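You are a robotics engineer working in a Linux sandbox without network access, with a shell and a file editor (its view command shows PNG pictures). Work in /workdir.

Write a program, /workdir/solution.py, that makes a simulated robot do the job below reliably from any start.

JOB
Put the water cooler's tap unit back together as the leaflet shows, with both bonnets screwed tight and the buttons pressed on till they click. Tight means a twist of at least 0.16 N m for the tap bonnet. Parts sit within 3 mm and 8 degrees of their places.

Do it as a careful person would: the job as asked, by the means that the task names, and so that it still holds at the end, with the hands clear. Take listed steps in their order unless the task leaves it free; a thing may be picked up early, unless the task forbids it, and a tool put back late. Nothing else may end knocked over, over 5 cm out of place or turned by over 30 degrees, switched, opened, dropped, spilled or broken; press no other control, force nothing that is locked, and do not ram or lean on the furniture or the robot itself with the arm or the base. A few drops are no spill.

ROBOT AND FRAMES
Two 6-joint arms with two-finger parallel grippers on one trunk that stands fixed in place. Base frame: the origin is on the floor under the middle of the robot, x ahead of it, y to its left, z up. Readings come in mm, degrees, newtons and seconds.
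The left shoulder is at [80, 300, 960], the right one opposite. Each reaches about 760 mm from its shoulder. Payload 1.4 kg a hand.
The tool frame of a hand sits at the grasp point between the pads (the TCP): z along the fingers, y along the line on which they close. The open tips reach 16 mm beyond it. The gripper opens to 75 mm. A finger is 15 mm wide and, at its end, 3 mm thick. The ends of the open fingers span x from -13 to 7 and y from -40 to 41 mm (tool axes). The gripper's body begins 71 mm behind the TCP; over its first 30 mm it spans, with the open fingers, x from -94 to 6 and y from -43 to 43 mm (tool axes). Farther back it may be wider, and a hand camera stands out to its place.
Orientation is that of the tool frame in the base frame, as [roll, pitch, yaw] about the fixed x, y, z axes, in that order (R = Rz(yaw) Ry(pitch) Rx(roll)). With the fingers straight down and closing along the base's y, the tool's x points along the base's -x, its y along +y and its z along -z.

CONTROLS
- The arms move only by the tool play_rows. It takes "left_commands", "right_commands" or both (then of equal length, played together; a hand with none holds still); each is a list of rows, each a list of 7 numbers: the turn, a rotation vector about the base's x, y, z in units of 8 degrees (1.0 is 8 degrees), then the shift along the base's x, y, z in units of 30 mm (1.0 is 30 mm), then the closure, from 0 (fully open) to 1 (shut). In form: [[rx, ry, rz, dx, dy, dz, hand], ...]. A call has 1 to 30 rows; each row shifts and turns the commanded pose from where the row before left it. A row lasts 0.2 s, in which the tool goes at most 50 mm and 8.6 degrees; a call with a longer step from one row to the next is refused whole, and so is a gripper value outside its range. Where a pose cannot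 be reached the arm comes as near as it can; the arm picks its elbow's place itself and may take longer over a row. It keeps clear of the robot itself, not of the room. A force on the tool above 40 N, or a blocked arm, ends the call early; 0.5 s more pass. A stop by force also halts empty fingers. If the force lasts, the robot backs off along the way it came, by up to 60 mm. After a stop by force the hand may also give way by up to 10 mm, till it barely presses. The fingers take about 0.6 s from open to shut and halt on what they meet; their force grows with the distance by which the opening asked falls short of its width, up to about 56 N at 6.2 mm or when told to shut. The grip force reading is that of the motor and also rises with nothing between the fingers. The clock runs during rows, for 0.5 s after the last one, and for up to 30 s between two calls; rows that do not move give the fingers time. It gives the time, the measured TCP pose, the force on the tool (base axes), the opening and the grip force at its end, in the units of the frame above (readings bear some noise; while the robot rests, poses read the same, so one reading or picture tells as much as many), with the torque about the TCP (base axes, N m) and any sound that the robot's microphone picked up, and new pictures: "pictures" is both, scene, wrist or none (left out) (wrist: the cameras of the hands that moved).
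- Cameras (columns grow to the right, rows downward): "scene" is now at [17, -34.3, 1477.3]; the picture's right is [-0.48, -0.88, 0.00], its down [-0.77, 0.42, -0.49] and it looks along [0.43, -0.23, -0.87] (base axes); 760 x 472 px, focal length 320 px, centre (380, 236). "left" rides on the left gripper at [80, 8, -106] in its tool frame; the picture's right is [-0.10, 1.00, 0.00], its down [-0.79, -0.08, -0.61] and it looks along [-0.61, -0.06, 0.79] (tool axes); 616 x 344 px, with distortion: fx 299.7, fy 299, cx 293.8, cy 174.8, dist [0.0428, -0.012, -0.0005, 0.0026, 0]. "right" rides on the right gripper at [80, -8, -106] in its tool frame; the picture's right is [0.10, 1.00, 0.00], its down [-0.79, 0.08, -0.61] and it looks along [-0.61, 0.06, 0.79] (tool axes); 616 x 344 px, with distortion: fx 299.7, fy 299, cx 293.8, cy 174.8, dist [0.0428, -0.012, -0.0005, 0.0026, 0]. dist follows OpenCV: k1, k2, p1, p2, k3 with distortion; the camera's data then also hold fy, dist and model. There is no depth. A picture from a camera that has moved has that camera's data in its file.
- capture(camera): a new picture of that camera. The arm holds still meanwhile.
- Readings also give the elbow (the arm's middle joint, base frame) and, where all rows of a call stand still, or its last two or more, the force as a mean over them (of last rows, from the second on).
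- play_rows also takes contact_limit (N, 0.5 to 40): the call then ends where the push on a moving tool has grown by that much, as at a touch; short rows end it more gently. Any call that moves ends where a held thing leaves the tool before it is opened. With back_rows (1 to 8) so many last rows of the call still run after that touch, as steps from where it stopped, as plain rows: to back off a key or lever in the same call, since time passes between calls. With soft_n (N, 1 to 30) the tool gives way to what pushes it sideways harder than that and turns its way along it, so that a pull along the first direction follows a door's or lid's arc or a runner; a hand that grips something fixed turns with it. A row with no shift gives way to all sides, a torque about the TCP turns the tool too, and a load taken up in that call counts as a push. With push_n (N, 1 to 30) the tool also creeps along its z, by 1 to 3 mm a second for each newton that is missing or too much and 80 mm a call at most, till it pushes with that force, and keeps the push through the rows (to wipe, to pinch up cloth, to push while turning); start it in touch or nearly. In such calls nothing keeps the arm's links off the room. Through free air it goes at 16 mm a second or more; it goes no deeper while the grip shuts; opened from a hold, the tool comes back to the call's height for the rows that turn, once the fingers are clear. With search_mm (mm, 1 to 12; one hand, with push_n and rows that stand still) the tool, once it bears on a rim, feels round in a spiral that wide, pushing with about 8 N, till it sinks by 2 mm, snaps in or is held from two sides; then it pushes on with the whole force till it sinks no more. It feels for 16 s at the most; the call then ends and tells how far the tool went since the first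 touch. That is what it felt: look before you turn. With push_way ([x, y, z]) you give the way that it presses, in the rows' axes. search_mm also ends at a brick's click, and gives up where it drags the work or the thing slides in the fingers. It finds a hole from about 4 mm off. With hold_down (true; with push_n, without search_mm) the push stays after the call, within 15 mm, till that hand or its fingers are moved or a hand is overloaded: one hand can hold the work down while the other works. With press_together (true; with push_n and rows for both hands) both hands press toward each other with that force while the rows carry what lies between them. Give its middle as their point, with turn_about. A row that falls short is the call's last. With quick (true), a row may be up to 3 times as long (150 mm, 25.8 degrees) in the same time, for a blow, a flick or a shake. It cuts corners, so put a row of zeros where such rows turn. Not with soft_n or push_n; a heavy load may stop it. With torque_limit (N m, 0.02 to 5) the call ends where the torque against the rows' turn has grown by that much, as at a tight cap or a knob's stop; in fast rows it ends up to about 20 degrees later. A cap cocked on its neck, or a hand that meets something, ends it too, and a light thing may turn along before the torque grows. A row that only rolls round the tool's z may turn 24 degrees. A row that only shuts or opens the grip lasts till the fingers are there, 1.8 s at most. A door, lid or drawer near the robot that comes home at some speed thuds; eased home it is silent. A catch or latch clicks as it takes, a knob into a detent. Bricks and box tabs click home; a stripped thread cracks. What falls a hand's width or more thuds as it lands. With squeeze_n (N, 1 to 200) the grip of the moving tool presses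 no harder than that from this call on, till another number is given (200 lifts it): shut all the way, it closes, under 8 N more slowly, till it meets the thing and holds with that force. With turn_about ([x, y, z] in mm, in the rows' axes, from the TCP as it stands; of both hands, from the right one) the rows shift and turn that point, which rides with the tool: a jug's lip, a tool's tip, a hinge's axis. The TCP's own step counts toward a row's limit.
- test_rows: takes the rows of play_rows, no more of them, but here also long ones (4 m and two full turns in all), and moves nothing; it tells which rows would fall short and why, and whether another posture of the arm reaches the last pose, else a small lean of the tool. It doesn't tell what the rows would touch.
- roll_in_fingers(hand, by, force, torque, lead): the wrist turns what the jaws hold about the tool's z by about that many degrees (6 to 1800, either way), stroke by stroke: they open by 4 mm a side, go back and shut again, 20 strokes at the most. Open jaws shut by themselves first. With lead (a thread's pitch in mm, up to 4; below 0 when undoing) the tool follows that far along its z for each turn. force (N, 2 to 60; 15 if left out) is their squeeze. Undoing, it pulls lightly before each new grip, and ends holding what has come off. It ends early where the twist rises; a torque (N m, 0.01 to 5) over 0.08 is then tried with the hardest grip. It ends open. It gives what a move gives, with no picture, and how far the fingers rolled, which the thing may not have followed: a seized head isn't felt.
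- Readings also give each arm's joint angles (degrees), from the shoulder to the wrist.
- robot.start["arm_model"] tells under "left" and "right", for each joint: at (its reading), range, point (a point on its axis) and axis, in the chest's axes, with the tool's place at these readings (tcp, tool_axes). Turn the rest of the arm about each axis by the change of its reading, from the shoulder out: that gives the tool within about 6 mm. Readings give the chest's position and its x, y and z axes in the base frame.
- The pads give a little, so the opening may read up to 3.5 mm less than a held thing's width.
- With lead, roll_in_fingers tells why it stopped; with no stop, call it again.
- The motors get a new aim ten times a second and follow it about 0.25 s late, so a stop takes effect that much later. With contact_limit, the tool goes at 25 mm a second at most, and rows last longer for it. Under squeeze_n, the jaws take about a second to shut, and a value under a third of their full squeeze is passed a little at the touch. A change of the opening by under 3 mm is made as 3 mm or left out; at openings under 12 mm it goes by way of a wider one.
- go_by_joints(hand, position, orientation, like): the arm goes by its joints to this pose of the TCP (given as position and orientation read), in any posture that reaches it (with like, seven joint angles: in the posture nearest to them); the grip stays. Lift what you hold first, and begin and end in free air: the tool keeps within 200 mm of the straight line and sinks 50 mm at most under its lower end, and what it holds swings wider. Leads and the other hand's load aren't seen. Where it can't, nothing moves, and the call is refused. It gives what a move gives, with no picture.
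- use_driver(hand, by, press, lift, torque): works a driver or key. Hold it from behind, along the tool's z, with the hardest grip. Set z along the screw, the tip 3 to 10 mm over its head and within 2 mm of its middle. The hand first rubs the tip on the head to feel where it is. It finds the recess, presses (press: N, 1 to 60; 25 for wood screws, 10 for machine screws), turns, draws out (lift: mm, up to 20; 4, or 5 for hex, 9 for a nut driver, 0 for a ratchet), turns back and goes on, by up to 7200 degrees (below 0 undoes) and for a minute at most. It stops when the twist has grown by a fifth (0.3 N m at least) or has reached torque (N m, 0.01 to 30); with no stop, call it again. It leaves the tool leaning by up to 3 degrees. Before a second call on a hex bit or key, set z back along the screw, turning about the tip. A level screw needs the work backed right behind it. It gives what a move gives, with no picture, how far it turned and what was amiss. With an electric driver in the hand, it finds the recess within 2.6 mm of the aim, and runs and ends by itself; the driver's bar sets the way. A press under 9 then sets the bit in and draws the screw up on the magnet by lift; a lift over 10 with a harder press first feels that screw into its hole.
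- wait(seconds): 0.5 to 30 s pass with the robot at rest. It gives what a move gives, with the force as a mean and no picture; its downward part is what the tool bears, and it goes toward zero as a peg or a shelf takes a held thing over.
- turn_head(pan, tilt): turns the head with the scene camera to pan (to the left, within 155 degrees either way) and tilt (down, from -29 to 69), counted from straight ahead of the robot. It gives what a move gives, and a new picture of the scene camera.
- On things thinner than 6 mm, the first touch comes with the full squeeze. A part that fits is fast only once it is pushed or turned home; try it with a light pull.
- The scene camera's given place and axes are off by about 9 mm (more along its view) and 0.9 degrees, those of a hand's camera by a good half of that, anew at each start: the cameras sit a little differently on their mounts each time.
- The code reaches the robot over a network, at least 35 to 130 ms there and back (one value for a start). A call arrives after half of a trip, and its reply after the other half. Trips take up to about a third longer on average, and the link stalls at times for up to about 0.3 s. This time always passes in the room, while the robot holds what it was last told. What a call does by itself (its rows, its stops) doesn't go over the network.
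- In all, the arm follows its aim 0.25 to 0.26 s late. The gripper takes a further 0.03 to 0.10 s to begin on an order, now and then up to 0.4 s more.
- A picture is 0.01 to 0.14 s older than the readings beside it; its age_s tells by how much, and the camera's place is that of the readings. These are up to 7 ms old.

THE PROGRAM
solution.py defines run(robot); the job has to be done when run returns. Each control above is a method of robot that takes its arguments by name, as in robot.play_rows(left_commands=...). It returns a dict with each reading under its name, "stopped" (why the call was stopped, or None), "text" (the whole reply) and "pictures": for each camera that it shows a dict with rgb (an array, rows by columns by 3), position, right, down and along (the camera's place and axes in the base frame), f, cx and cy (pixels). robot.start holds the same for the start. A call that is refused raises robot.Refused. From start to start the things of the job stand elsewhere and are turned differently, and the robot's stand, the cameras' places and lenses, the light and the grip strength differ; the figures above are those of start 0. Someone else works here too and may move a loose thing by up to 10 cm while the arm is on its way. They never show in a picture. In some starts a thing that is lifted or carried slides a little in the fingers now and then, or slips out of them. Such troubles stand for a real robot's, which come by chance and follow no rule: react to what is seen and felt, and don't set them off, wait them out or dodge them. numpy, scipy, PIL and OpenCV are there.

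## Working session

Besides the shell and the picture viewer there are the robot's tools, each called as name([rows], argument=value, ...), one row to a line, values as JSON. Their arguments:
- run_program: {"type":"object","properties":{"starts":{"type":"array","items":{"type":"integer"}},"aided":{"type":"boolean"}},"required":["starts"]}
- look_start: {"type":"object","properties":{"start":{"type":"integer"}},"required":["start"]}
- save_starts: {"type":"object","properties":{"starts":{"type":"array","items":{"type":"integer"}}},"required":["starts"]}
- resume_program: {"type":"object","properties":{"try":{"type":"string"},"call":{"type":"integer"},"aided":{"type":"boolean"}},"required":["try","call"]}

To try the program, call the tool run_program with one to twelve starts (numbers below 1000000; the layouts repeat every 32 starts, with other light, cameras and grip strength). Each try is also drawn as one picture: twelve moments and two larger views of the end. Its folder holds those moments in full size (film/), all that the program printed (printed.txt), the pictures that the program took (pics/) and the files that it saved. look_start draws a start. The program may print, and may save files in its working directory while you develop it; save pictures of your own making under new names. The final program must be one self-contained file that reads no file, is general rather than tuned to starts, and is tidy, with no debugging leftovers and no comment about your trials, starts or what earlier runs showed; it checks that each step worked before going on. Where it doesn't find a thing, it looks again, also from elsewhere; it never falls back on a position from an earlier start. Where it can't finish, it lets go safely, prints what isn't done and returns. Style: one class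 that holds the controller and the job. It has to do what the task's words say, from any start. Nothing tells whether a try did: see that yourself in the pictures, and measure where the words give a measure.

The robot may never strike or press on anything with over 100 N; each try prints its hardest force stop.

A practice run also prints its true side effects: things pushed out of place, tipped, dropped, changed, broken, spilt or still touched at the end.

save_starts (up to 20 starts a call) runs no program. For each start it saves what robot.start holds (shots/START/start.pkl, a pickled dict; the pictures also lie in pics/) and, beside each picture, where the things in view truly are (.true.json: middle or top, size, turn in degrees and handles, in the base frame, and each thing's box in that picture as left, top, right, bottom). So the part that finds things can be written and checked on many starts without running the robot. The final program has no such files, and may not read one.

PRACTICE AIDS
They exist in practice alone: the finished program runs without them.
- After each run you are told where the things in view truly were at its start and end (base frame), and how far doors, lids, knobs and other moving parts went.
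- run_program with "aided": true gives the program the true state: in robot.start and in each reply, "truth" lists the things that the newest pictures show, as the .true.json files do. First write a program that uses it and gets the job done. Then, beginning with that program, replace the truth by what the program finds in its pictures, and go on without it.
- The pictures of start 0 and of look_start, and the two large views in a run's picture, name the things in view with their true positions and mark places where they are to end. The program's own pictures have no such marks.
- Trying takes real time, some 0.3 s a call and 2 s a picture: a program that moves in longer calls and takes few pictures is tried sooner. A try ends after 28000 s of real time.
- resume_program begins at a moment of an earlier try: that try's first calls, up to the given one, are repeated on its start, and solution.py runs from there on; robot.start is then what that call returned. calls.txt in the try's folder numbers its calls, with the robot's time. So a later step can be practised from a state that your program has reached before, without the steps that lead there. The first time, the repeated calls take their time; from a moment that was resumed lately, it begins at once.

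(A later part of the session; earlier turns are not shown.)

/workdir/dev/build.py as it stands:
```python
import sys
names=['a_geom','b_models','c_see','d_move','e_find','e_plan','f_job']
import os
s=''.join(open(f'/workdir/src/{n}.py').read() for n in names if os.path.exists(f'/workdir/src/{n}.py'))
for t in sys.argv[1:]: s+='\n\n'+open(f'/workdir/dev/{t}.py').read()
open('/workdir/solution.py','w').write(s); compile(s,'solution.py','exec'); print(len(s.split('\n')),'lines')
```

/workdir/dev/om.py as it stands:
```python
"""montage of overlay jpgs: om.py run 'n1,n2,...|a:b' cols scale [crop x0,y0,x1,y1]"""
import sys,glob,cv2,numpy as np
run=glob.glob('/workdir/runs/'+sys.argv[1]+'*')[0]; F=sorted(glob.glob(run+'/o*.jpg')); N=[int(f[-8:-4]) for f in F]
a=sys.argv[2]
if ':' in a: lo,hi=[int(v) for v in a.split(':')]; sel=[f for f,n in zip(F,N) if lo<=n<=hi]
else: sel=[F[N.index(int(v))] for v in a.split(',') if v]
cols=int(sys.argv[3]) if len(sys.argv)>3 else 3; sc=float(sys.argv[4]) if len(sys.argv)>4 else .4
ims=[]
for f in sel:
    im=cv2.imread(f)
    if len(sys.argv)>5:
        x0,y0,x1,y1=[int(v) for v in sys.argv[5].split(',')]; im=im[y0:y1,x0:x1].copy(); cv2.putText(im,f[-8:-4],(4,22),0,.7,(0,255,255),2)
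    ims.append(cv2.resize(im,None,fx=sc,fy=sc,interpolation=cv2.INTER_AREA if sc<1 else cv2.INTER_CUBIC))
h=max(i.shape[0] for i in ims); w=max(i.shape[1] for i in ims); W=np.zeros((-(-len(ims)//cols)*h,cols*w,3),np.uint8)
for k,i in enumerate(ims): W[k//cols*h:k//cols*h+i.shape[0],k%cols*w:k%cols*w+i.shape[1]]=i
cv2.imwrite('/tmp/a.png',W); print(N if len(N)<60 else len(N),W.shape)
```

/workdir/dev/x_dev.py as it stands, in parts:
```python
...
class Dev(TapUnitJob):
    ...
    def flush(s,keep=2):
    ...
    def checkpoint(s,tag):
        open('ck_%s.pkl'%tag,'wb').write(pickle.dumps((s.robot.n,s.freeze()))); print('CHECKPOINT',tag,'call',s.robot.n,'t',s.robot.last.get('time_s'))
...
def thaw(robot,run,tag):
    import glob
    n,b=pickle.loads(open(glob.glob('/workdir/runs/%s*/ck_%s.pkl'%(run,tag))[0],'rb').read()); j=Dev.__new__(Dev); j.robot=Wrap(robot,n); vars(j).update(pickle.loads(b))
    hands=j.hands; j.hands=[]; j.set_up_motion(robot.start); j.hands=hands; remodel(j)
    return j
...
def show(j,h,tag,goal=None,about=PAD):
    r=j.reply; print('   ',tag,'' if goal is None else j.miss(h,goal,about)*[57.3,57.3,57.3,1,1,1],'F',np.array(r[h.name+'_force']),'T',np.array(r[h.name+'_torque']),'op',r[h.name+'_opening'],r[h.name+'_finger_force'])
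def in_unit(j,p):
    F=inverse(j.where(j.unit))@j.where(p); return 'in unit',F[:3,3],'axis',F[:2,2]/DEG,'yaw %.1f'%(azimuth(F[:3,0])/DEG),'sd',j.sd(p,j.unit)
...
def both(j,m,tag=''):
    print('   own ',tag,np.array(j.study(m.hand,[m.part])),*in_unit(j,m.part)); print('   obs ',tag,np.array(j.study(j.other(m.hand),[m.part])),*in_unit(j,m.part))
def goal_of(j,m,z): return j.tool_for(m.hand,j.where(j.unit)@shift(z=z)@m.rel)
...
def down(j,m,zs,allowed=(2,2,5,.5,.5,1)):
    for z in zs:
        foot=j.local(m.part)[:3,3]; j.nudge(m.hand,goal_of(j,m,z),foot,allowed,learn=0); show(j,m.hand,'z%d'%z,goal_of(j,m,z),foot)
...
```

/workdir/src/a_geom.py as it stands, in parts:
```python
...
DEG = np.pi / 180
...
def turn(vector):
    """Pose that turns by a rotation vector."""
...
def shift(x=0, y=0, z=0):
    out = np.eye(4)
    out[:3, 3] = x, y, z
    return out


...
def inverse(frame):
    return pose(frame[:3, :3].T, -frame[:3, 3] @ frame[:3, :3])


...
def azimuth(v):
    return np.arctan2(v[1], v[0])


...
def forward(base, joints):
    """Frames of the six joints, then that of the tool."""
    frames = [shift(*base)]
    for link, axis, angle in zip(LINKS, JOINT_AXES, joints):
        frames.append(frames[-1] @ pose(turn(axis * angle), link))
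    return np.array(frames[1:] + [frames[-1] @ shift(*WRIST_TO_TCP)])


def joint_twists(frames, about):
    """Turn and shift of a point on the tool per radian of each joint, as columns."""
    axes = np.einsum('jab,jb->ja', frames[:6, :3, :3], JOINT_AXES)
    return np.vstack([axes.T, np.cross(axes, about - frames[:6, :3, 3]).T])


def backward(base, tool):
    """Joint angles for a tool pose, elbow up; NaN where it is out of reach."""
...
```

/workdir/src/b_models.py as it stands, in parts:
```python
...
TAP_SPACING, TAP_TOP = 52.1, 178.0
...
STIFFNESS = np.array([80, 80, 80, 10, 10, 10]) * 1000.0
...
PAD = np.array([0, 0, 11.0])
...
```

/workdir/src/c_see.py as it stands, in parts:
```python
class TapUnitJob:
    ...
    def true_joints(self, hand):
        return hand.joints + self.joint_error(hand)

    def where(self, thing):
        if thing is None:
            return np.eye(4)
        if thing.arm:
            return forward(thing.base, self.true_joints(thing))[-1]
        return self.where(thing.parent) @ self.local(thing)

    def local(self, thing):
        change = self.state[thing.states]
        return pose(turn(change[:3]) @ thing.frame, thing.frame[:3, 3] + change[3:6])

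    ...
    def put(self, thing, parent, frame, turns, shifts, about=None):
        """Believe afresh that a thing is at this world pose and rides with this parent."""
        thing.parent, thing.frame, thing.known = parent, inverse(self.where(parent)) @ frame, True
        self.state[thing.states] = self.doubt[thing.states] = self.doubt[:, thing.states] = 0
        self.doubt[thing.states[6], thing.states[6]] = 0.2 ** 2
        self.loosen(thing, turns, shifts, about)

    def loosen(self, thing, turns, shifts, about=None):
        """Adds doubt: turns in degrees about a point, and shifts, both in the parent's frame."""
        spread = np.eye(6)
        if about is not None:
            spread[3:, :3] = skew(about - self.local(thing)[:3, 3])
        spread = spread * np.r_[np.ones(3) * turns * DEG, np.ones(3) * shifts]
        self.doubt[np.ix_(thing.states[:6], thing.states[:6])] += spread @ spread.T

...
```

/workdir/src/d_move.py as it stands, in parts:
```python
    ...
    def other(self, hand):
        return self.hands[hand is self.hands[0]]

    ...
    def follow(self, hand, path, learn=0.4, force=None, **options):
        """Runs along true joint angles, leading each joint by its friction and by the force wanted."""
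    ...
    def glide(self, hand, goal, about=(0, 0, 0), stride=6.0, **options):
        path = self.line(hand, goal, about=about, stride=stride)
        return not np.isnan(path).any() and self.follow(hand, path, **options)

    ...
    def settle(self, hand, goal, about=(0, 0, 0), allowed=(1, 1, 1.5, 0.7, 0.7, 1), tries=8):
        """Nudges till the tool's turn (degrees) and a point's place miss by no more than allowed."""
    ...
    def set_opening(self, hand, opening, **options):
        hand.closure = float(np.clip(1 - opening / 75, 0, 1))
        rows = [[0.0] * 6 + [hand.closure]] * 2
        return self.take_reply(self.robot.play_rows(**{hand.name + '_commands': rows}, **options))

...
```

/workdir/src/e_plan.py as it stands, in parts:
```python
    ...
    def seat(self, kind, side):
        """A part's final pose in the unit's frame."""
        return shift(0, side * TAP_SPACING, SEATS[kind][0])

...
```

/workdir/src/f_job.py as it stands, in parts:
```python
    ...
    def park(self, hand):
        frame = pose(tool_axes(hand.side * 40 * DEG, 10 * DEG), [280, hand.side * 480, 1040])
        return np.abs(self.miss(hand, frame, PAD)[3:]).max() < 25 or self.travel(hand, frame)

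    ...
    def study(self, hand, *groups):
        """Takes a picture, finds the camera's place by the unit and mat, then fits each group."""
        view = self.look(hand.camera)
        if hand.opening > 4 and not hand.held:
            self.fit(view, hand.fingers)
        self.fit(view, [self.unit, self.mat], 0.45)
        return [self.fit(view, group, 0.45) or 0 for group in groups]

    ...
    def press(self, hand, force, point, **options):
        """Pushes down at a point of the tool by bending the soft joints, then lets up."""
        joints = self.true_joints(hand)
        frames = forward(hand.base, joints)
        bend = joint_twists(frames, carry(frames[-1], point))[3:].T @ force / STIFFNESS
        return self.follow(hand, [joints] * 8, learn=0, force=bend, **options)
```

resume_program(try="011_start8", call=68, aided=true)

```text
start 8: the program ran to its end; ended at 326 s after 128 calls; force stops 0; side effects: ct bonnet1 is still touched; ct bonnet1 does not stay where it was left; picture: runs/012_start8/film.png
truly, at the start (base frame, mm): tap seal middle [574.0, 257.0, 751.0], turned -32.0 degrees; tap plunger middle [389.0, 208.0, 766.0], turned -66.0 degrees; tap spring middle [399.0, 27.0, 748.0], turned 65.0 degrees; tap seal middle [337.0, -266.0, 751.0], turned -172.0 degrees; tap plunger middle [397.0, -194.0, 766.0], turned -122.0 degrees; tap spring middle [435.0, 110.0, 748.0], turned 180.0 degrees; drip pan middle [301.0, 89.0, 752.0], turned -91.0 degrees; drip float middle [402.0, -333.0, 752.0], turned 91.0 degrees; drip grille middle [335.0, -125.0, 755.0], turned -90.0 degrees; tap bonnet middle [348.0, 306.0, 757.0], turned -101.0 degrees; blue tap button middle [501.0, 251.0, 748.0], turned 72.0 degrees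; tap bonnet middle [480.0, -240.0, 757.0], turned -137.0 degrees; grey tap button middle [408.0, -121.0, 748.0], turned 159.0 degrees; cooler tap unit middle [510.0, -20.0, 829.0], turned -90.0 degrees; yellow plug middle [339.0, 477.0, 745.0], turned -90.0 degrees; tap unit leaflet middle [690.0, -16.0, 973.0], turned -90.0 degrees
truly, at the end (base frame, mm): tap seal middle [493.0, 32.0, 917.0], turned -69.0 degrees; tap plunger middle [494.0, 33.0, 944.0], turned -91.0 degrees; tap seal middle [337.0, -266.0, 751.0], turned -172.0 degrees; drip pan middle [301.0, 89.0, 752.0], turned -91.0 degrees; drip float middle [402.0, -333.0, 752.0], turned 91.0 degrees; drip grille middle [335.0, -125.0, 755.0], turned -90.0 degrees; tap bonnet middle [348.0, 306.0, 757.0], turned -101.0 degrees; blue tap button middle [501.0, 251.0, 748.0], turned 72.0 degrees; tap bonnet middle [493.0, 35.0, 950.0], turned -125.0 degrees; grey tap button middle [408.0, -121.0, 748.0], turned 159.0 degrees; cooler tap unit middle [510.0, -20.0, 829.0], turned -90.0 degrees; tap unit leaflet middle [690.0, -16.0, 973.0], turned -90.0 degrees
.6  0.8 -1.2] T [ 0.04 -0.02 -0.01] op 12.1 12.3
    z22 [-0.21 -0.97 -1.22 -0.98 -0.23 -0.84] F [ 1.2 -0.2  0.2] T [-0.01  0.01 -0.04] op 12.1 11.9
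    z12 [ 0.15 -0.99 -1.56 -1.07  0.03 -1.35] F [-0.2 -0.5  0.6] T [-0.01  0.02  0.  ] op 12.1 12.0
    z4 [ 0.51 -1.01 -1.9  -1.15 -0.2  -1.86] F [ 0.8 -1.3  0.5] T [0.07 0.02 0.01] op 12.1 12.0
    z1 [ 0.4  -1.92 -2.44 -0.89 -0.14  0.68] F [-2.   1.1 -0.5] T [-0.01 -0.03  0.01] op 12.1 12.2
    opened [ 0.06 -0.04 -0.04 -0.1  -0.1   0.  ] F [-2.   0.1 -0.3] T [-0.03  0.01 -0.01] op 23.2 0.1
   own  done [0.58] in unit [  0.24  52.18 193.8 ] axis [0.29 0.13] yaw 0.0 sd [1.2  1.31 0.5  0.41 0.36 0.45]
   obs  done [0.41] in unit [  0.24  52.18 193.8 ] axis [0.29 0.13] yaw 0.0 sd [1.2  1.31 0.5  0.41 0.36 0.45]
CHECKPOINT spring call 158 t 263.5
bonnet right 90 rating 23.3
   seen [0.759493670886076]
   seen [0.7524271844660194]
   seen [0.8559322033898306]
   miss [ 0.83  0.95  0.1  -1.81 -0.32 -1.28]
   grip 33.2 57.4
   held [0.8461538461538461] 33.2 [0.05 0.34 0.26] [3.43 0.11 0.7 ]
CHECKPOINT took call 177 t 296.9
   travel True
   observer True
   own   [0.8] in unit [ -2.41  51.54 240.88] axis [ 0.02 -0.06] yaw 40.0 sd [0.29 0.32 0.71 1.13 1.3  1.9 ]
   obs   [1.] in unit [ -1.76  50.81 240.54] axis [ 0.05 -0.02] yaw 39.9 sd [0.22 0.22 0.67 0.65 0.73 0.23]
    above [-0.35  0.25  0.06  0.02 -0.36 -1.28] F [ 0.3  0.1 -0.3] T [ 0.   -0.03  0.01] op 33.2 56.8
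   own   [0.82] in unit [  0.38  52.77 234.8 ] axis [-0.35 -0.35] yaw 39.9 sd [0.23 0.24 0.65 0.74 0.83 0.88]
   obs   [0.98] in unit [  0.75  52.71 234.77] axis [-0.36 -0.35] yaw 39.8 sd [0.22 0.21 0.64 0.57 0.66 0.21]
    above [-0.26  0.15  0.15 -0.13 -0.12 -0.83] F [0.3 0.  0.3] T [ 0.02 -0.02  0.02] op 33.2 57.1
    z50 [ 1.16 -1.74 -0.19  0.96 -0.44  3.09] F [-0.8 -0.6  0.4] T [0.01 0.   0.02] op 33.2 57.1
    z40 [ 1.97 -2.05 -0.21  0.5  -0.29  2.42] F [ 0.2 -0.2  0.5] T [0.   0.03 0.  ] op 33.2 57.0
    z30 [ 0.97  0.21 -0.2   1.2   0.78  1.77] F [-0.3 -0.2  1.2] T [ 0.01  0.02 -0.03] op 33.2 57.1
    z22 [ 1.11 -0.09 -0.21  0.51  0.18  2.77] F [-0.5 -0.9  0.7] T [-0.04  0.03  0.  ] op 33.2 57.0
    z15 [ 0.65  0.49 -0.2  -0.6  -0.78 -3.44] F [-0.5 -0.4  0.6] T [-0.01  0.   -0.02] op 33.2 57.7
   own   [0.81] in unit [ -0.17  54.17 186.68] axis [-0.68  0.81] yaw 40.4 sd [0.11 0.1  0.61 0.22 0.21 0.11]
   obs   [0.8] in unit [  0.03  54.32 186.76] axis [-0.66  0.77] yaw 40.4 sd [0.11 0.1  0.61 0.14 0.14 0.08]
CHECKPOINT bonnet call 196 t 325.7
```

```bash
cd /workdir; rm -f /tmp/a.png; head -42 runs/012_start8/printed.txt | cut -c1-130; python3 dev/om.py 012 76:200 7 0.5 420,200,820,660
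```

```text
plunger right 42 rating 24.3
   seen [0.9824561403508771]
   seen [0.9661016949152542]
   seen [0.924812030075188]
   miss [-0.54 -0.   -0.05 -0.42  0.49 -0.64]
   grip 5.9 24.5
   held [0.94] 5.9 [-0.05  1.12  0.08] [0.81 0.05 0.52]
   travel True
   observer True
   own   [0.79] in unit [ -0.54  53.51 195.56] axis [-0.07  0.23] yaw 39.9 sd [0.33 0.36 0.7  0.44 0.41 0.35]
   obs   [0.91] in unit [ -0.89  53.2  195.83] axis [-0.02  0.26] yaw 39.9 sd [0.29 0.31 0.7  0.18 0.18 0.13]
    above [ 1.28  0.38 -1.04  0.15  0.26 -0.77] F [ 0.6  0.2 -0.2] T [ 0.04  0.03 -0.03] op 5.9 24.1
   own   [0.79] in unit [  1.15  52.07 192.67] axis [-0.53  1.39] yaw 40.9 sd [0.27 0.29 0.7  0.23 0.24 0.2 ]
   obs   [0.91] in unit [  1.    51.93 192.8 ] axis [-0.53  1.38] yaw 40.9 sd [0.25 0.26 0.7  0.15 0.16 0.11]
    above [-0.08 -0.71  2.67 -0.01 -0.1   0.01] F [1.1 0.4 0. ] T [ 0.    0.02 -0.01] op 5.9 24.8
    z8 [ 0.1  -0.95  2.77 -0.29  0.18 -2.69] F [-0.3  0.1  0.9] T [ 0.    0.05 -0.02] op 5.9 24.3
    z3 [ 0.45 -1.44  2.77  0.26  0.01 -2.59] F [-1.3 -0.1  0.1] T [ 0.   -0.02  0.01] op 5.9 24.5
    z0 [ 0.39 -1.36  2.77  0.1   0.8  -3.3 ] F [ 0.8 -0.2  0.8] T [-0.04 -0.01 -0.03] op 5.9 24.6
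    z-2 [ 0.21 -1.36  3.13 -0.21  0.33 -1.69] F [-0.1  0.5  1.1] T [-0.01  0.03  0.  ] op 5.9 24.4
    press4 [ 0.51 -1.52  2.97  1.04  0.49  1.91] F [-0.9 -0.2  1.3] T [ 0.07 -0.09  0.02] op 5.9 24.3
    press8 [ 0.8  -1.8   2.94  2.39  0.85  2.92] F [-0.5 -0.1  5.3] T [ 0.05 -0.09 -0.03] op 5.9 24.1
    rest [ 0.51 -1.4   3.04  1.11  0.52  0.1 ] F [ 0.2  0.4 -0.3] T [-0.01 -0.05  0.02] op 5.9 24.6
    opened [ 0.06 -0.08  0.    0.33  0.23  2.21] F [ 0.2 -0.2  0.3] T [-0.02  0.03  0.  ] op 16.7 0.0
   own  done [0.71] in unit [  0.08  52.01 176.97] axis [ 0.31 -0.08] yaw -0.0 sd [0.81 0.97 0.5  0.38 0.35 0.58]
   obs  done [0.84] in unit [  0.03  51.99 177.02] axis [ 0.25 -0.2 ] yaw -0.0 sd [0.37 0.42 0.5  0.26 0.25 0.15]
CHECKPOINT plunger call 112 t 188.8
spring left 42 rating 20.8
   seen [0.5217391304347826]
   seen [0.5535714285714286]
   seen [0.4098360655737705]
   miss [-0.98  0.09 -0.87  0.49  0.28  0.05]
   grip 12.1 18.2
   held [0.5] 12.1 [-0.11 -0.53  0.09] [0.99 0.07 0.93]
   travel True
   observer True
   own   [0.68] in unit [ -0.13  52.42 237.57] axis [ 0.42 -0.36] yaw -40.0 sd [0.68 0.75 0.71 0.52 0.54 0.32]
   obs   [0.63] in unit [ -0.    52.28 237.57] axis [ 0.38 -0.23] yaw -40.0 sd [0.65 0.73 0.7  0.26 0.29 0.18]
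    above [ 0.3  -0.49 -1.01  0.4   0.14  0.51] F [ 0.5 -0.6  0.6] T [ 0.   -0.01  0.01] op 12.1 12.5
   own   [0.59] in unit [  0.82  51.48 232.69] axis [0.56 0.12] yaw -38.9 sd [0.61 0.68 0.7  0.32 0.32 0.21]
   obs   [0.4] in unit [  0.83  51.47 232.69] axis [0.56 0.13] yaw -38.9 sd [0.61 0.68 0.7  0.32 0.32 0.21]
    above [-0.24 -0.05 -0.31  0.24 -0.04  1.22] F [-1.9  0.2 -1. ] T [-0.01 -0.02 -0.02] op 12.1 11.9
    z32 [-0.55 -0.72 -0.41 -0.75 -0.55 -1.43] F [-1.6  0.8 -1.2] T [ 0.04 -0.02 -0.01] op 12.1 12.3
[74, 76, 79, 85, 87, 90, 91, 94, 95, 111, 112, 118, 120, 123, 131, 134, 137, 138, 143, 144, 157, 158, 163, 165, 168, 177, 180, 183, 184, 187, 188, 195, 196] (1150, 1400, 3)
```

View /tmp/a.png

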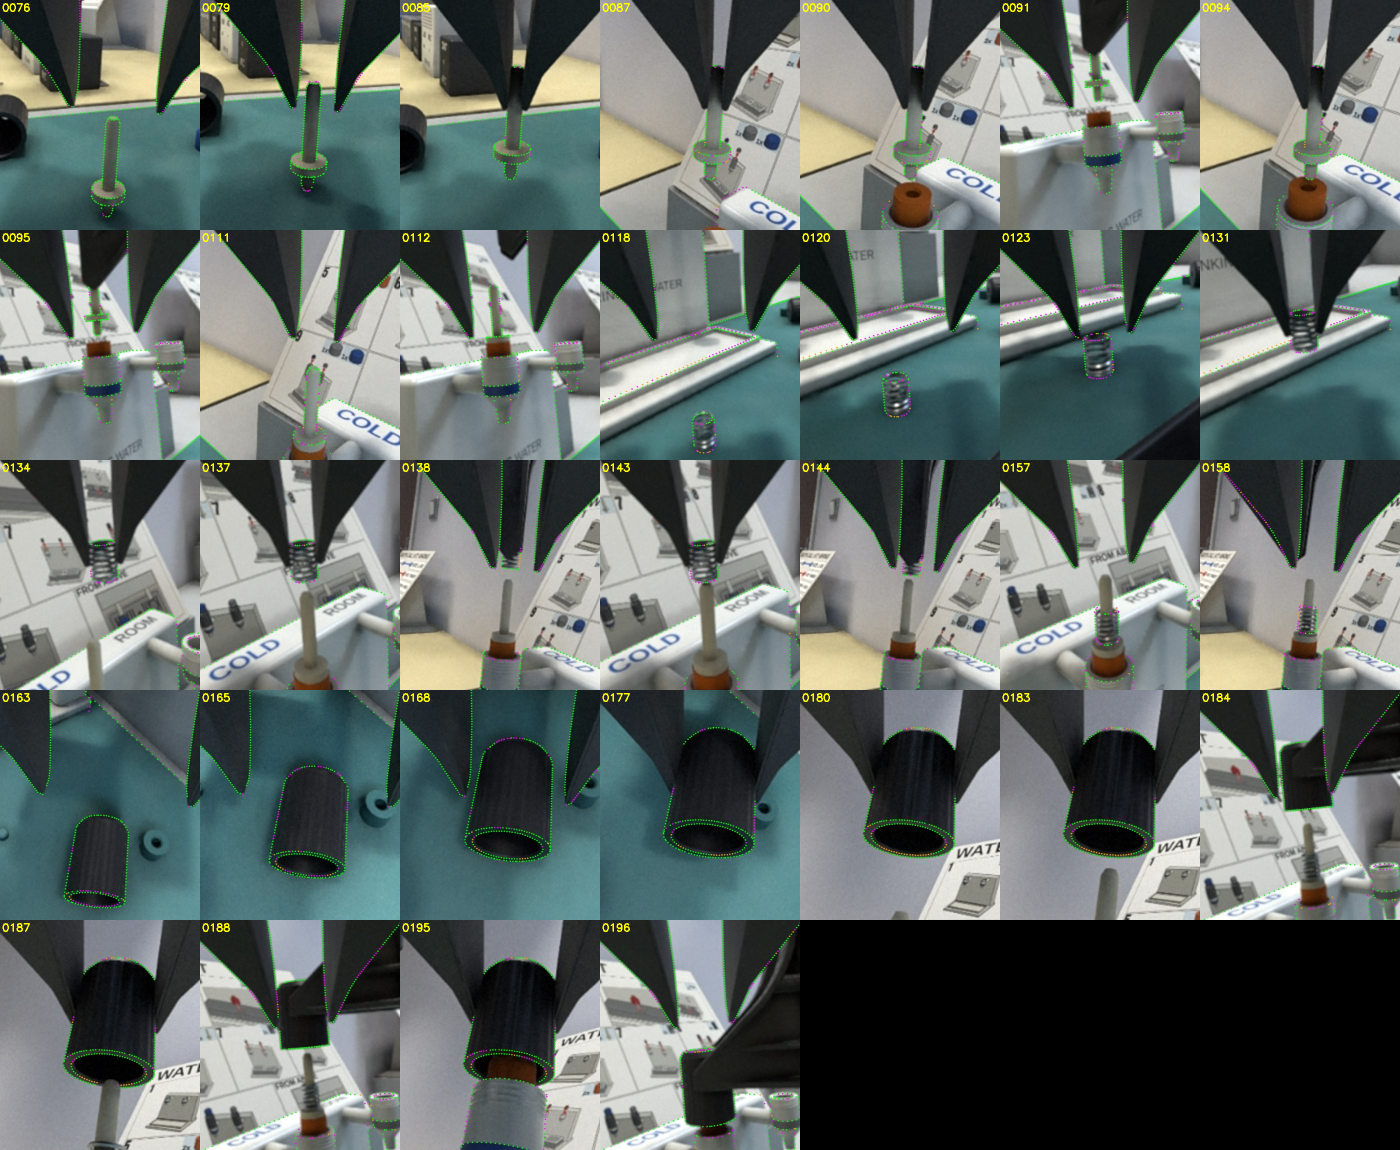

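```bash
cd /workdir; cat > dev/x_e1.py <<'E'
KEEP=True
def twist(j,m,angle,step=8,force=0,**o):
    h=m.hand; axis=j.where(j.unit)@j.seat('bonnet',m.side); start=j.where(h); n=int(abs(angle)/step+.99)
    path=[backward(h.base,axis@turn(Z*a*DEG)@inverse(axis)@start) for a in np.linspace(0,angle,n+1)[1:]]
    fr=forward(h.base,path[-1]); bend=joint_twists(fr,axis[:3,3])[3:].T@(-Z*force)/STIFFNESS
    return j.follow(h,path,learn=0,force=bend,**o)
def run(robot):
    j=thaw(robot,'012','bonnet'); m=j.move; h=m.hand; part=m.part
    try:
        foot=lambda:j.local(part)[:3,3]
        for z in (15,12,9,6,3):
            j.settle(h,goal_of(j,m,z),foot(),(1,1,8,.5,.5,1.5),2); show(j,h,'z%d'%z,goal_of(j,m,z),foot())
        both(j,m)
        for f in (3,6): j.press(h,-Z*f,foot()); show(j,h,'press%d'%f,goal_of(j,m,0),foot())
        both(j,m); j.checkpoint('on')
        for k in range(5):
            twist(j,m,-12,4,3); show(j,h,'turn',goal_of(j,m,0),foot())
        both(j,m)
        j.set_opening(h,48); show(j,h,'open',goal_of(j,m,0),foot()); j.put(part,j.unit,j.where(part),1,(.5,.5,2)); h.held=None; both(j,m); j.checkpoint('first')
    except Exception: traceback.print_exc(file=sys.stdout)
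    j.flush(0)
E
python3 dev/build.py x_dev x_e1
```

```text
1225 lines
```

resume_program(try="012_start8", call=196, aided=true)

```text
start 8: the program ran to its end; ended at 346 s after 24 calls; force stops 0; side effects: none; picture: runs/013_start8/film.png
truly, at the start (base frame, mm): tap seal middle [574.0, 257.0, 751.0], turned -32.0 degrees; tap plunger middle [389.0, 208.0, 766.0], turned -66.0 degrees; tap spring middle [399.0, 27.0, 748.0], turned 65.0 degrees; tap seal middle [337.0, -266.0, 751.0], turned -172.0 degrees; tap plunger middle [397.0, -194.0, 766.0], turned -122.0 degrees; tap spring middle [435.0, 110.0, 748.0], turned 180.0 degrees; drip pan middle [301.0, 89.0, 752.0], turned -91.0 degrees; drip float middle [402.0, -333.0, 752.0], turned 91.0 degrees; drip grille middle [335.0, -125.0, 755.0], turned -90.0 degrees; tap bonnet middle [348.0, 306.0, 757.0], turned -101.0 degrees; blue tap button middle [501.0, 251.0, 748.0], turned 72.0 degrees; tap bonnet middle [480.0, -240.0, 757.0], turned -137.0 degrees; grey tap button middle [408.0, -121.0, 748.0], turned 159.0 degrees; cooler tap unit middle [510.0, -20.0, 829.0], turned -90.0 degrees; yellow plug middle [339.0, 477.0, 745.0], turned -90.0 degrees; tap unit leaflet middle [690.0, -16.0, 973.0], turned -90.0 degrees
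truly, at the end (base frame, mm): drip pan middle [301.0, 89.0, 752.0], turned -91.0 degrees; drip grille middle [335.0, -125.0, 755.0], turned -90.0 degrees; tap bonnet middle [348.0, 306.0, 757.0], turned -101.0 degrees; blue tap button middle [501.0, 251.0, 748.0], turned 72.0 degrees; tap bonnet middle [493.0, 32.0, 938.0], turned 177.0 degrees; cooler tap unit middle [510.0, -20.0, 829.0], turned -90.0 degrees; tap unit leaflet middle [690.0, -16.0, 973.0], turned -90.0 degrees
    z15 [ 0.55 -0.48  0.53 -0.51  0.46 -0.58] F [ 0.5  0.3 -0.9] T [ 0.   -0.02  0.01] op 33.2 57.2
    z12 [ 0.76 -1.02  0.03  0.13  0.09  1.84] F [-0.6  0.1 -1.1] T [0.02 0.01 0.  ] op 33.2 57.1
    z9 [ 0.74 -0.98  0.13  0.19  0.   -0.38] F [-0.7  0.   0.1] T [ 0.01 -0.01 -0.03] op 33.2 57.2
    z6 [-0.44  0.48  0.07 -0.33 -0.3  -3.74] F [0.1 0.1 0. ] T [0.04 0.01 0.  ] op 33.2 57.1
    z3 [-0.81  0.99  0.08 -1.03 -1.27 -6.07] F [-1.6 -0.7  2.2] T [-0.01  0.04 -0.01] op 33.2 56.9
   own   [0.73] in unit [  0.88  54.43 178.07] axis [-1.09 -0.76] yaw 40.0 sd [0.11 0.1  0.6  0.21 0.2  0.11]
   obs   [0.91] in unit [  1.01  54.52 178.13] axis [-1.09 -0.8 ] yaw 40.0 sd [0.1  0.1  0.6  0.13 0.13 0.08]
    press3 [-0.81  0.88 -0.22 -0.54 -1.82 -8.84] F [ 0.1 -0.3  3.1] T [ 0.01  0.02 -0.01] op 33.2 57.3
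    press6 [-0.6   0.54 -0.32 -0.14 -2.09 -7.18] F [-1.7 -0.4  7.2] T [-0.08  0.05 -0.04] op 33.2 57.5
   own   [0.7] in unit [  1.05  54.61 178.1 ] axis [-1.03 -0.74] yaw 40.2 sd [0.1  0.09 0.59 0.15 0.14 0.09]
   obs   [0.88] in unit [  1.06  54.61 178.1 ] axis [-1.03 -0.75] yaw 40.2 sd [0.1  0.09 0.58 0.12 0.11 0.07]
CHECKPOINT on call 210 t 337.4
    turn [-0.65  0.72 11.72 -0.18 -1.19 -9.76] F [-0.1  0.3  4.1] T [0.01 0.   0.04] op 33.2 57.3
    turn [-0.34  0.03 23.26  1.96 -0.63 -5.87] F [ 0.  -1.4  3.2] T [ 0.08 -0.03  0.03] op 33.2 56.6
    turn [-0.39 -0.35 34.9   2.9  -0.78 -5.44] F [ 0.8 -0.8  3.8] T [ 0.02 -0.07  0.02] op 33.2 57.2
    turn [-0.4  -0.55 46.52  3.09 -0.56 -5.13] F [ 1.3 -1.3  4.8] T [0.04 0.16 0.11] op 33.2 56.7
    turn [-0.46 -1.15 58.14  3.79 -0.95 -4.54] F [-0.6 -3.4  4.8] T [-0.04 -0.12  0.46] op 32.9 56.8
   own   [0.55] in unit [ -4.9   53.02 173.43] axis [ 0.74 -0.85] yaw -18.3 sd [0.36 0.2  0.65 0.91 1.42 1.38]
   obs   [1.] in unit [ -3.76  54.73 175.97] axis [ 0.45 -1.31] yaw -17.9 sd [0.27 0.13 0.58 0.72 0.86 0.39]
    open [-0.96 -1.25 59.14  4.31  1.6  -1.93] F [-2.2 -3.6  2.3] T [ 0.33 -0.16  0.27] op 47.7 0.0
   own   [0.41] in unit [ -4.31  50.5  169.93] axis [ 0.59 -1.39] yaw -19.1 sd [1.  1.  1.  0.5 0.5 2. ]
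   obs   [0] in unit [ -4.31  50.5  169.93] axis [ 0.59 -1.39] yaw -19.1 sd [1.  1.  1.  0.5 0.5 2. ]
CHECKPOINT first call 220 t 345.6
```

```bash
cd /workdir; rm -f /tmp/a.png; python3 dev/om.py 013 200:230 4 0.31
```

```text
[205, 206, 209, 210, 216, 217, 219, 220] (426, 1528, 3)
```

View /tmp/a.png

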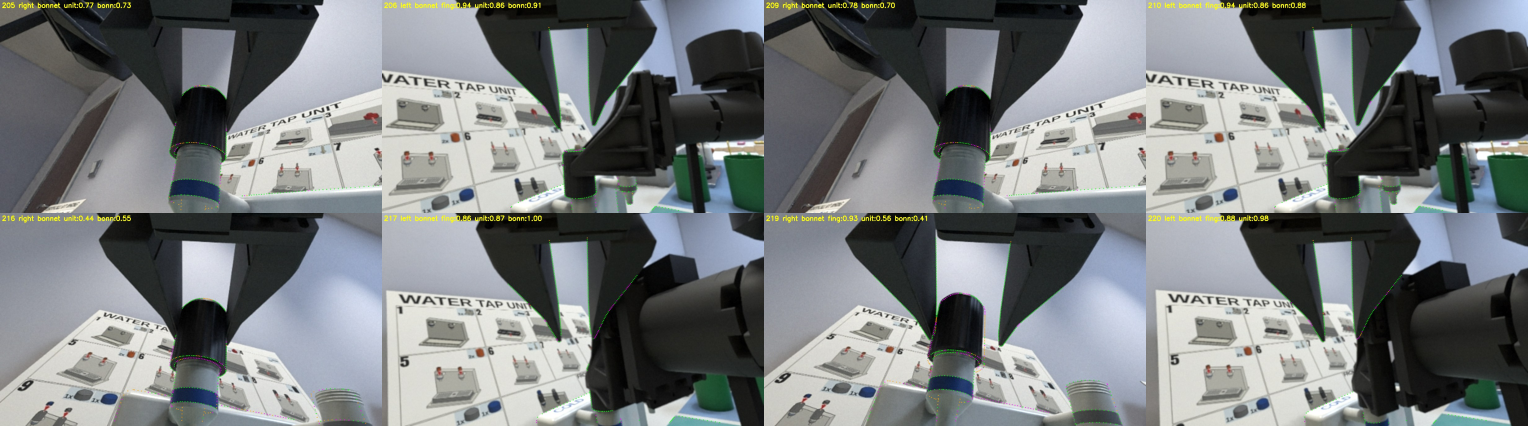

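```bash
cd /workdir; cat >> dev/x_dev.py <<'E'
def twist(j,m,angle,step=8,force=0,**o):
    h=m.hand; axis=j.where(j.unit)@j.seat('bonnet',m.side); start=j.where(h); n=int(abs(angle)/step+.99)
    path=[backward(h.base,axis@turn(Z*a*DEG)@inverse(axis)@start) for a in np.linspace(0,angle,n+1)[1:]]
    fr=forward(h.base,path[-1]); bend=joint_twists(fr,axis[:3,3])[3:].T@(-Z*force)/STIFFNESS
    return j.follow(h,path,learn=0,force=bend,**o)
E
cat > dev/x_e1.py <<'E'
KEEP=True
def run(robot):
    j=thaw(robot,'013','on'); m=j.move; h=m.hand; part=m.part
    try:
        foot=lambda:j.local(part)[:3,3]
        j.follow(h,[j.true_joints(h)]*2,learn=0); j.glide(h,goal_of(j,m,14)); both(j,m)
        j.settle(h,goal_of(j,m,13),foot(),(1,1,8,.4,.4,1.5),4); both(j,m); j.settle(h,goal_of(j,m,13),foot(),(1,1,8,.4,.4,1.5),4)
        down(j,m,(8,5,2)); both(j,m); j.park(j.other(h))
        twist(j,m,20,4,2); show(j,h,'back',goal_of(j,m,0),foot())
        hold=inverse(j.local(part)); total=0; z=None
        for stroke in range(14):
            for k in range(4):
                ok=twist(j,m,-20,2,2*(stroke==0),torque_limit=.2); show(j,h,'turn')
                if not ok: break
            if stroke==0: j.put(part,j.unit,j.where(j.unit)@shift(0,TAP_SPACING,175),.5,(.3,.3,2)); h.held=None
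            j.set_opening(h,48); j.loosen(part,0,(0,0,1)); j.loosen(j.unit,(0,0,.3),(.3,.3,0)); print(stroke,j.study(h,[part]),*in_unit(j,part)[:4],'unit',j.where(j.unit)[:2,3],azimuth(j.where(j.unit)[:3,0])/DEG)
            if not ok: break
            G=lambda a:j.where(j.unit)@shift(0,TAP_SPACING,j.local(part)[2,3])@turn(Z*a*DEG)@hold
            now=azimuth((inverse(j.where(j.unit))@j.where(h)@inverse(hold))[:3,0])/DEG
            j.follow(h,[backward(h.base,G(a)) for a in np.linspace(now,60,14)[1:]]); j.study(h,[part]); j.settle(h,G(60),PAD,(2,2,5,1,1,1.5),3); show(j,h,'ready',G(60))
            j.checkpoint('s%d'%stroke); j.set_opening(h,0)
    except Exception: traceback.print_exc(file=sys.stdout)
    j.flush(0)
E
python3 dev/build.py x_dev x_e1
```

```text
1232 lines
```

resume_program(try="013_start8", call=210, aided=true)

```text
start 8: the program ran to its end; ended at 636 s after 166 calls; force stops 0; side effects: none; picture: runs/014_start8/film.png
truly, at the start (base frame, mm): tap seal middle [574.0, 257.0, 751.0], turned -32.0 degrees; tap plunger middle [389.0, 208.0, 766.0], turned -66.0 degrees; tap spring middle [399.0, 27.0, 748.0], turned 65.0 degrees; tap seal middle [337.0, -266.0, 751.0], turned -172.0 degrees; tap plunger middle [397.0, -194.0, 766.0], turned -122.0 degrees; tap spring middle [435.0, 110.0, 748.0], turned 180.0 degrees; drip pan middle [301.0, 89.0, 752.0], turned -91.0 degrees; drip float middle [402.0, -333.0, 752.0], turned 91.0 degrees; drip grille middle [335.0, -125.0, 755.0], turned -90.0 degrees; tap bonnet middle [348.0, 306.0, 757.0], turned -101.0 degrees; blue tap button middle [501.0, 251.0, 748.0], turned 72.0 degrees; tap bonnet middle [480.0, -240.0, 757.0], turned -137.0 degrees; grey tap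 button middle [408.0, -121.0, 748.0], turned 159.0 degrees; cooler tap unit middle [510.0, -20.0, 829.0], turned -90.0 degrees; yellow plug middle [339.0, 477.0, 745.0], turned -90.0 degrees; tap unit leaflet middle [690.0, -16.0, 973.0], turned -90.0 degrees
truly, at the end (base frame, mm): tap plunger middle [494.0, 26.0, 943.0], turned -84.0 degrees; drip pan middle [301.0, 89.0, 752.0], turned -91.0 degrees; drip grille middle [335.0, -125.0, 755.0], turned -90.0 degrees; tap bonnet middle [348.0, 306.0, 757.0], turned -101.0 degrees; blue tap button middle [501.0, 251.0, 748.0], turned 72.0 degrees; tap bonnet middle [494.0, 25.0, 932.0], turned -106.0 degrees; cooler tap unit middle [516.0, -24.0, 829.0], turned -83.0 degrees; tap unit leaflet middle [690.0, -16.0, 973.0], turned -90.0 degrees; yellow plug middle [339.0, 477.0, 745.0], turned -90.0 degrees; yellow lead middle [218.0, 525.0, 743.0]; yellow plug middle [339.0, 573.0, 745.0], turned -90.0 degrees; green plug middle [336.0, 637.0, 745.0], turned -90.0 degrees
 F [-0.1  0.3 -0.4] T [ 0.01 -0.01 -0.03] op 48.4 0.1
CHECKPOINT s8 call 326 t 542.3
    turn  F [ 0.5 -0.3  0.4] T [-0.05  0.04  0.04] op 33.5 56.8
    turn  F [ 0.6 -0.4 -0.3] T [-0.07  0.    0.02] op 33.5 57.5
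    turn  F [1.2 0.  0.9] T [-0.03  0.12  0.02] op 33.5 56.9
    turn  F [ 0.6 -1.   0.3] T [-0.12 -0.15  0.  ] op 33.5 56.5
9 [0.7789473684210526] in unit [ -0.08  51.74 170.11] axis [-0.1  -0.32] unit [491.44 -23.99] 1.1897124853911378
    ready [ 0.57 -0.65  0.44 -0.    0.96  2.23] F [ 1.1  0.1 -0.5] T [0.05 0.01 0.03] op 47.4 0.1
CHECKPOINT s9 call 338 t 563.4
    turn  F [ 4.2  4.  -0.4] T [-0.06  0.18  0.05] op 33.8 57.2
    turn  F [-0.4 -0.7  0.7] T [0.02 0.22 0.06] op 33.8 56.7
    turn  F [0.4 0.1 0.2] T [-0.01  0.1   0.04] op 33.8 56.0
    turn  F [ 0.8 -1.4  0.8] T [-0.08  0.26 -0.02] op 33.8 57.3
10 [0.8494623655913979] in unit [ -0.08  51.74 170.54] axis [-0.08 -0.35] unit [491.45 -24.11] 1.2381806974282303
    ready [-0.03  0.98  0.46 -0.5   0.36 -0.78] F [-0.4  1.1  0. ] T [0.04 0.01 0.04] op 48.0 0.0
CHECKPOINT s10 call 350 t 585.0
    turn  F [ 0.8  0.6 -1.2] T [ 0.03 -0.07  0.07] op 33.2 57.7
    turn  F [ 0.3 -1.6  1.5] T [-0.14  0.14  0.07] op 33.2 57.7
    turn  F [ 1.2 -0.8 -0.2] T [-0.07  0.14  0.05] op 33.2 57.8
    turn  F [ 1.4 -0.5 -0.7] T [0.01 0.15 0.04] op 33.2 56.9
11 [0.8994708994708994] in unit [ -0.08  51.73 170.26] axis [-0.07 -0.33] unit [491.6  -24.21] 1.2756672971087477
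    ready [ 0.31 -0.2  -0.51  0.83 -0.14  0.27] F [ 0.2 -0.4  0.1] T [-0.01  0.02  0.  ] op 48.0 0.0
CHECKPOINT s11 call 360 t 604.1
    turn  F [ 3.1  2.7 -1.5] T [ 0.08 -0.04  0.04] op 33.8 57.0
    turn  F [1.8 1.4 1.4] T [-0.16  0.13  0.04] op 33.8 56.5
    turn  F [ 2.4 -0.7  0.9] T [-0.12  0.14  0.05] op 33.8 56.9
    turn  F [ 1.6 -1.4  0.7] T [-0.04  0.04  0.05] op 33.8 56.5
12 [0.8333333333333334] in unit [ -0.08  51.74 169.92] axis [-0.06 -0.33] unit [491.55 -24.26] 1.2966176440454633
    ready [-0.45  0.26  0.37 -0.04  0.32 -0.97] F [ 0.4  0.5 -1. ] T [-0.01 -0.01  0.03] op 47.7 0.1
CHECKPOINT s12 call 370 t 623.3
    turn  F [ 1.7  1.9 -1.7] T [ 0.06 -0.03  0.01] op 33.5 56.6
    turn  F [2.  0.4 0.8] T [ 0.01 -0.02  0.09] op 33.5 56.5
      #374 stopped in row 10 (right hand): the torque grew by the amount asked; the commanded pose is now the measured one
    turn  F [-0.8 -0.4  0.9] T [-0.05 -0.01  0.04] op 33.2 57.1
13 [0.7916666666666666] in unit [ -0.03  51.88 168.87] axis [-0.04 -0.28] unit [491.18 -24.61] 0.7714982727108525
```

```bash
cd /workdir; rm -f /tmp/a.png; grep -v CHECKP runs/014_start8/printed.txt | head -42 | cut -c1-140;  grep "^[0-9]" runs/014_start8/printed.txt | cut -c1-130; python3 dev/om.py 014 225:400 8 0.42 420,200,820,688
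```

```text
   own   [0.81] in unit [ -1.3   50.58 177.59] axis [0.96 0.86] yaw 40.1 sd [0.1  0.09 0.57 0.17 0.17 0.08]
   obs   [0.59] in unit [ -1.22  50.64 177.64] axis [0.96 0.84] yaw 40.1 sd [0.1  0.09 0.57 0.13 0.13 0.07]
   own   [0.83] in unit [  0.75  51.43 182.35] axis [-0.84  0.1 ] yaw 39.9 sd [0.1  0.08 0.56 0.17 0.16 0.09]
   obs   [0.91] in unit [  0.74  51.42 182.35] axis [-0.84  0.1 ] yaw 40.0 sd [0.1  0.08 0.55 0.12 0.11 0.07]
    z8 [-0.33  1.17 -0.17 -0.09 -0.32 -0.98] F [ 0.  -0.8  0.8] T [0.   0.04 0.  ] op 33.2 57.3
    z5 [-0.58  1.33 -0.06 -0.01 -0.73 -3.73] F [-1.  -1.   2.2] T [-0.04  0.09  0.01] op 33.2 56.7
    z2 [-0.63  1.82 -0.15 -0.68 -0.87 -6.71] F [-1.9 -1.4  1.8] T [-0.03  0.1  -0.01] op 33.2 56.8
   own   [0.78] in unit [  1.29  52.91 177.71] axis [-2.08 -0.55] yaw 40.1 sd [0.1  0.09 0.55 0.19 0.18 0.1 ]
   obs   [0.88] in unit [  1.3   52.9  177.73] axis [-2.09 -0.58] yaw 40.1 sd [0.1  0.08 0.55 0.13 0.12 0.07]
    back [ -1.9    0.38 -16.12  -7.79   6.28  -6.65] F [-4.7 -0.6  3.3] T [ 0.24  0.16 -1.16] op 33.2 57.4
    turn  F [ 1.2  0.7 -0.1] T [ 0.14 -0.24  0.01] op 33.2 57.6
    turn  F [1.1 0.4 2.9] T [-0.09 -0.06  0.  ] op 33.2 56.6
    turn  F [1.8 0.2 2.4] T [-0.09 -0.1  -0.01] op 33.2 57.2
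    turn  F [ 0.9 -1.1  3.1] T [-0.33 -0.23  0.03] op 32.9 56.5
0 [0.7471910112359551] in unit [ -0.15  51.81 175.71] axis [-0.29 -0.26] unit [492.38 -20.17] 0.15494182651709582
    ready [-0.13  0.97 -0.24  0.68 -0.47  0.46] F [-0.1 -0.7 -0.8] T [0.   0.01 0.  ] op 48.0 0.0
    turn  F [ 4.6  2.8 -1.3] T [ 0.15 -0.04  0.02] op 33.5 57.0
    turn  F [2.8 1.3 0.9] T [-0.04  0.2   0.06] op 33.5 57.2
    turn  F [ 3.3  0.3 -0.1] T [-0.07 -0.1   0.04] op 33.5 56.9
    turn  F [ 0.8 -1.9  2.4] T [-0.03  0.22  0.08] op 33.2 57.4
1 [0.850828729281768] in unit [ -0.25  51.61 175.72] axis [-0.11 -0.5 ] unit [492.12 -20.65] 0.40956192147356396
    ready [-0.52 -0.01  1.91  0.91  0.03  1.54] F [ 0.  -0.4 -1.4] T [-0.01 -0.09  0.03] op 48.4 0.1
    turn  F [ 3.   1.1 -2.5] T [ 0.08 -0.19  0.04] op 33.8 57.3
    turn  F [ 1.9  0.3 -0.3] T [-0.05  0.14  0.03] op 33.8 57.1
    turn  F [ 1.5 -0.6  0.8] T [-0.11  0.04  0.06] op 33.8 56.8
    turn  F [ 0.6 -1.9  2.1] T [-0.07  0.29  0.05] op 33.8 56.6
2 [0.8735632183908046] in unit [ -0.27  51.32 175.19] axis [-0.1  -0.51] unit [491.87 -21.43] 0.5654763534374225
    ready [-0.34  0.56  1.79  0.59 -0.81 -0.85] F [0.5 0.7 0.8] T [ 0.01 -0.03  0.01] op 48.0 0.0
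    turn  F [ 2.3  1.9 -2.1] T [ 0.12 -0.18 -0.01] op 33.2 56.6
    turn  F [2.7 1.1 0.1] T [ 0.05 -0.08  0.09] op 33.2 56.7
    turn  F [ 2.5 -0.6  0.1] T [-0.03  0.05  0.04] op 33.2 56.4
    turn  F [ 1.5 -0.3  0.4] T [-0.09  0.04 -0.03] op 33.2 56.5
3 [0.6292134831460674] in unit [ -0.32  51.26 173.22] axis [-0.08 -0.33] unit [491.81 -22.05] 0.7691423474345741
    ready [ 0.39  0.3   1.29  0.07 -0.79  0.29] F [-1.2 -0.3 -0.5] T [0.02 0.01 0.02] op 48.0 0.1
    turn  F [ 2.7  2.7 -2.3] T [ 0.08 -0.05  0.  ] op 33.8 57.2
    turn  F [3.1 1.1 0.2] T [ 0.07 -0.02  0.04] op 33.8 56.5
    turn  F [ 1.6 -0.6 -0.1] T [-0.04  0.15  0.04] op 33.8 56.8
    turn  F [ 0.3 -0.9 -0.2] T [-0.01  0.21  0.04] op 33.8 56.7
4 [0.7344632768361582] in unit [ -0.32  51.25 173.05] axis [-0.11 -0.33] unit [491.75 -22.5 ] 0.8437141906599634
    ready [-0.37  0.25  0.78  0.58  0.4  -0.16] F [ 0.2  0.4 -0.1] T [-0.02  0.04  0.01] op 47.7 0.1
    turn  F [ 1.5  1.1 -1. ] T [-0.02 -0.02  0.01] op 33.8 56.6
    turn  F [ 1.2 -0.2  0.3] T [-0.05  0.18  0.02] op 33.8 56.7
0 [0.7471910112359551] in unit [ -0.15  51.81 175.71] axis [-0.29 -0.26] unit [492.38 -20.17] 0.15494182651709582
1 [0.850828729281768] in unit [ -0.25  51.61 175.72] axis [-0.11 -0.5 ] unit [492.12 -20.65] 0.40956192147356396
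2 [0.8735632183908046] in unit [ -0.27  51.32 175.19] axis [-0.1  -0.51] unit [491.87 -21.43] 0.5654763534374225
3 [0.6292134831460674] in unit [ -0.32  51.26 173.22] axis [-0.08 -0.33] unit [491.81 -22.05] 0.7691423474345741
4 [0.7344632768361582] in unit [ -0.32  51.25 173.05] axis [-0.11 -0.33] unit [491.75 -22.5 ] 0.8437141906599634
5 [0.8461538461538461] in unit [ -0.32  51.24 172.79] axis [-0.1  -0.37] unit [491.75 -22.87] 0.8911782877019145
6 [0.856353591160221] in unit [ -0.06  51.74 171.9 ] axis [-0.05 -0.33] unit [491.5  -23.63] 0.9022566092797214
7 [0.6613756613756614] in unit [ -0.06  51.74 171.31] axis [-0.05 -0.33] unit [491.63 -23.7 ] 1.0040623064283163
8 [0.6648648648648648] in unit [ -0.05  51.74 170.56] axis [-0.08 -0.33] unit [491.46 -23.84] 1.1281915980068933
9 [0.7789473684210526] in unit [ -0.08  51.74 170.11] axis [-0.1  -0.32] unit [491.44 -23.99] 1.1897124853911378
10 [0.8494623655913979] in unit [ -0.08  51.74 170.54] axis [-0.08 -0.35] unit [491.45 -24.11] 1.2381806974282303
11 [0.8994708994708994] in unit [ -0.08  51.73 170.26] axis [-0.07 -0.33] unit [491.6  -24.21] 1.2756672971087477
12 [0.8333333333333334] in unit [ -0.08  51.74 169.92] axis [-0.06 -0.33] unit [491.55 -24.26] 1.2966176440454633
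13 [0.7916666666666666] in unit [ -0.03  51.88 168.87] axis [-0.04 -0.28] unit [491.18 -24.61] 0.7714982727108525
[213, 214, 219, 220, 226, 227, 235, 237, 246, 248, 257, 259, 268, 270, 279, 281, 289, 291, 299, 301, 311, 313, 322, 324, 333, 335, 345, 347, 357, 359, 367, 369, 376] (820, 1344, 3)
```

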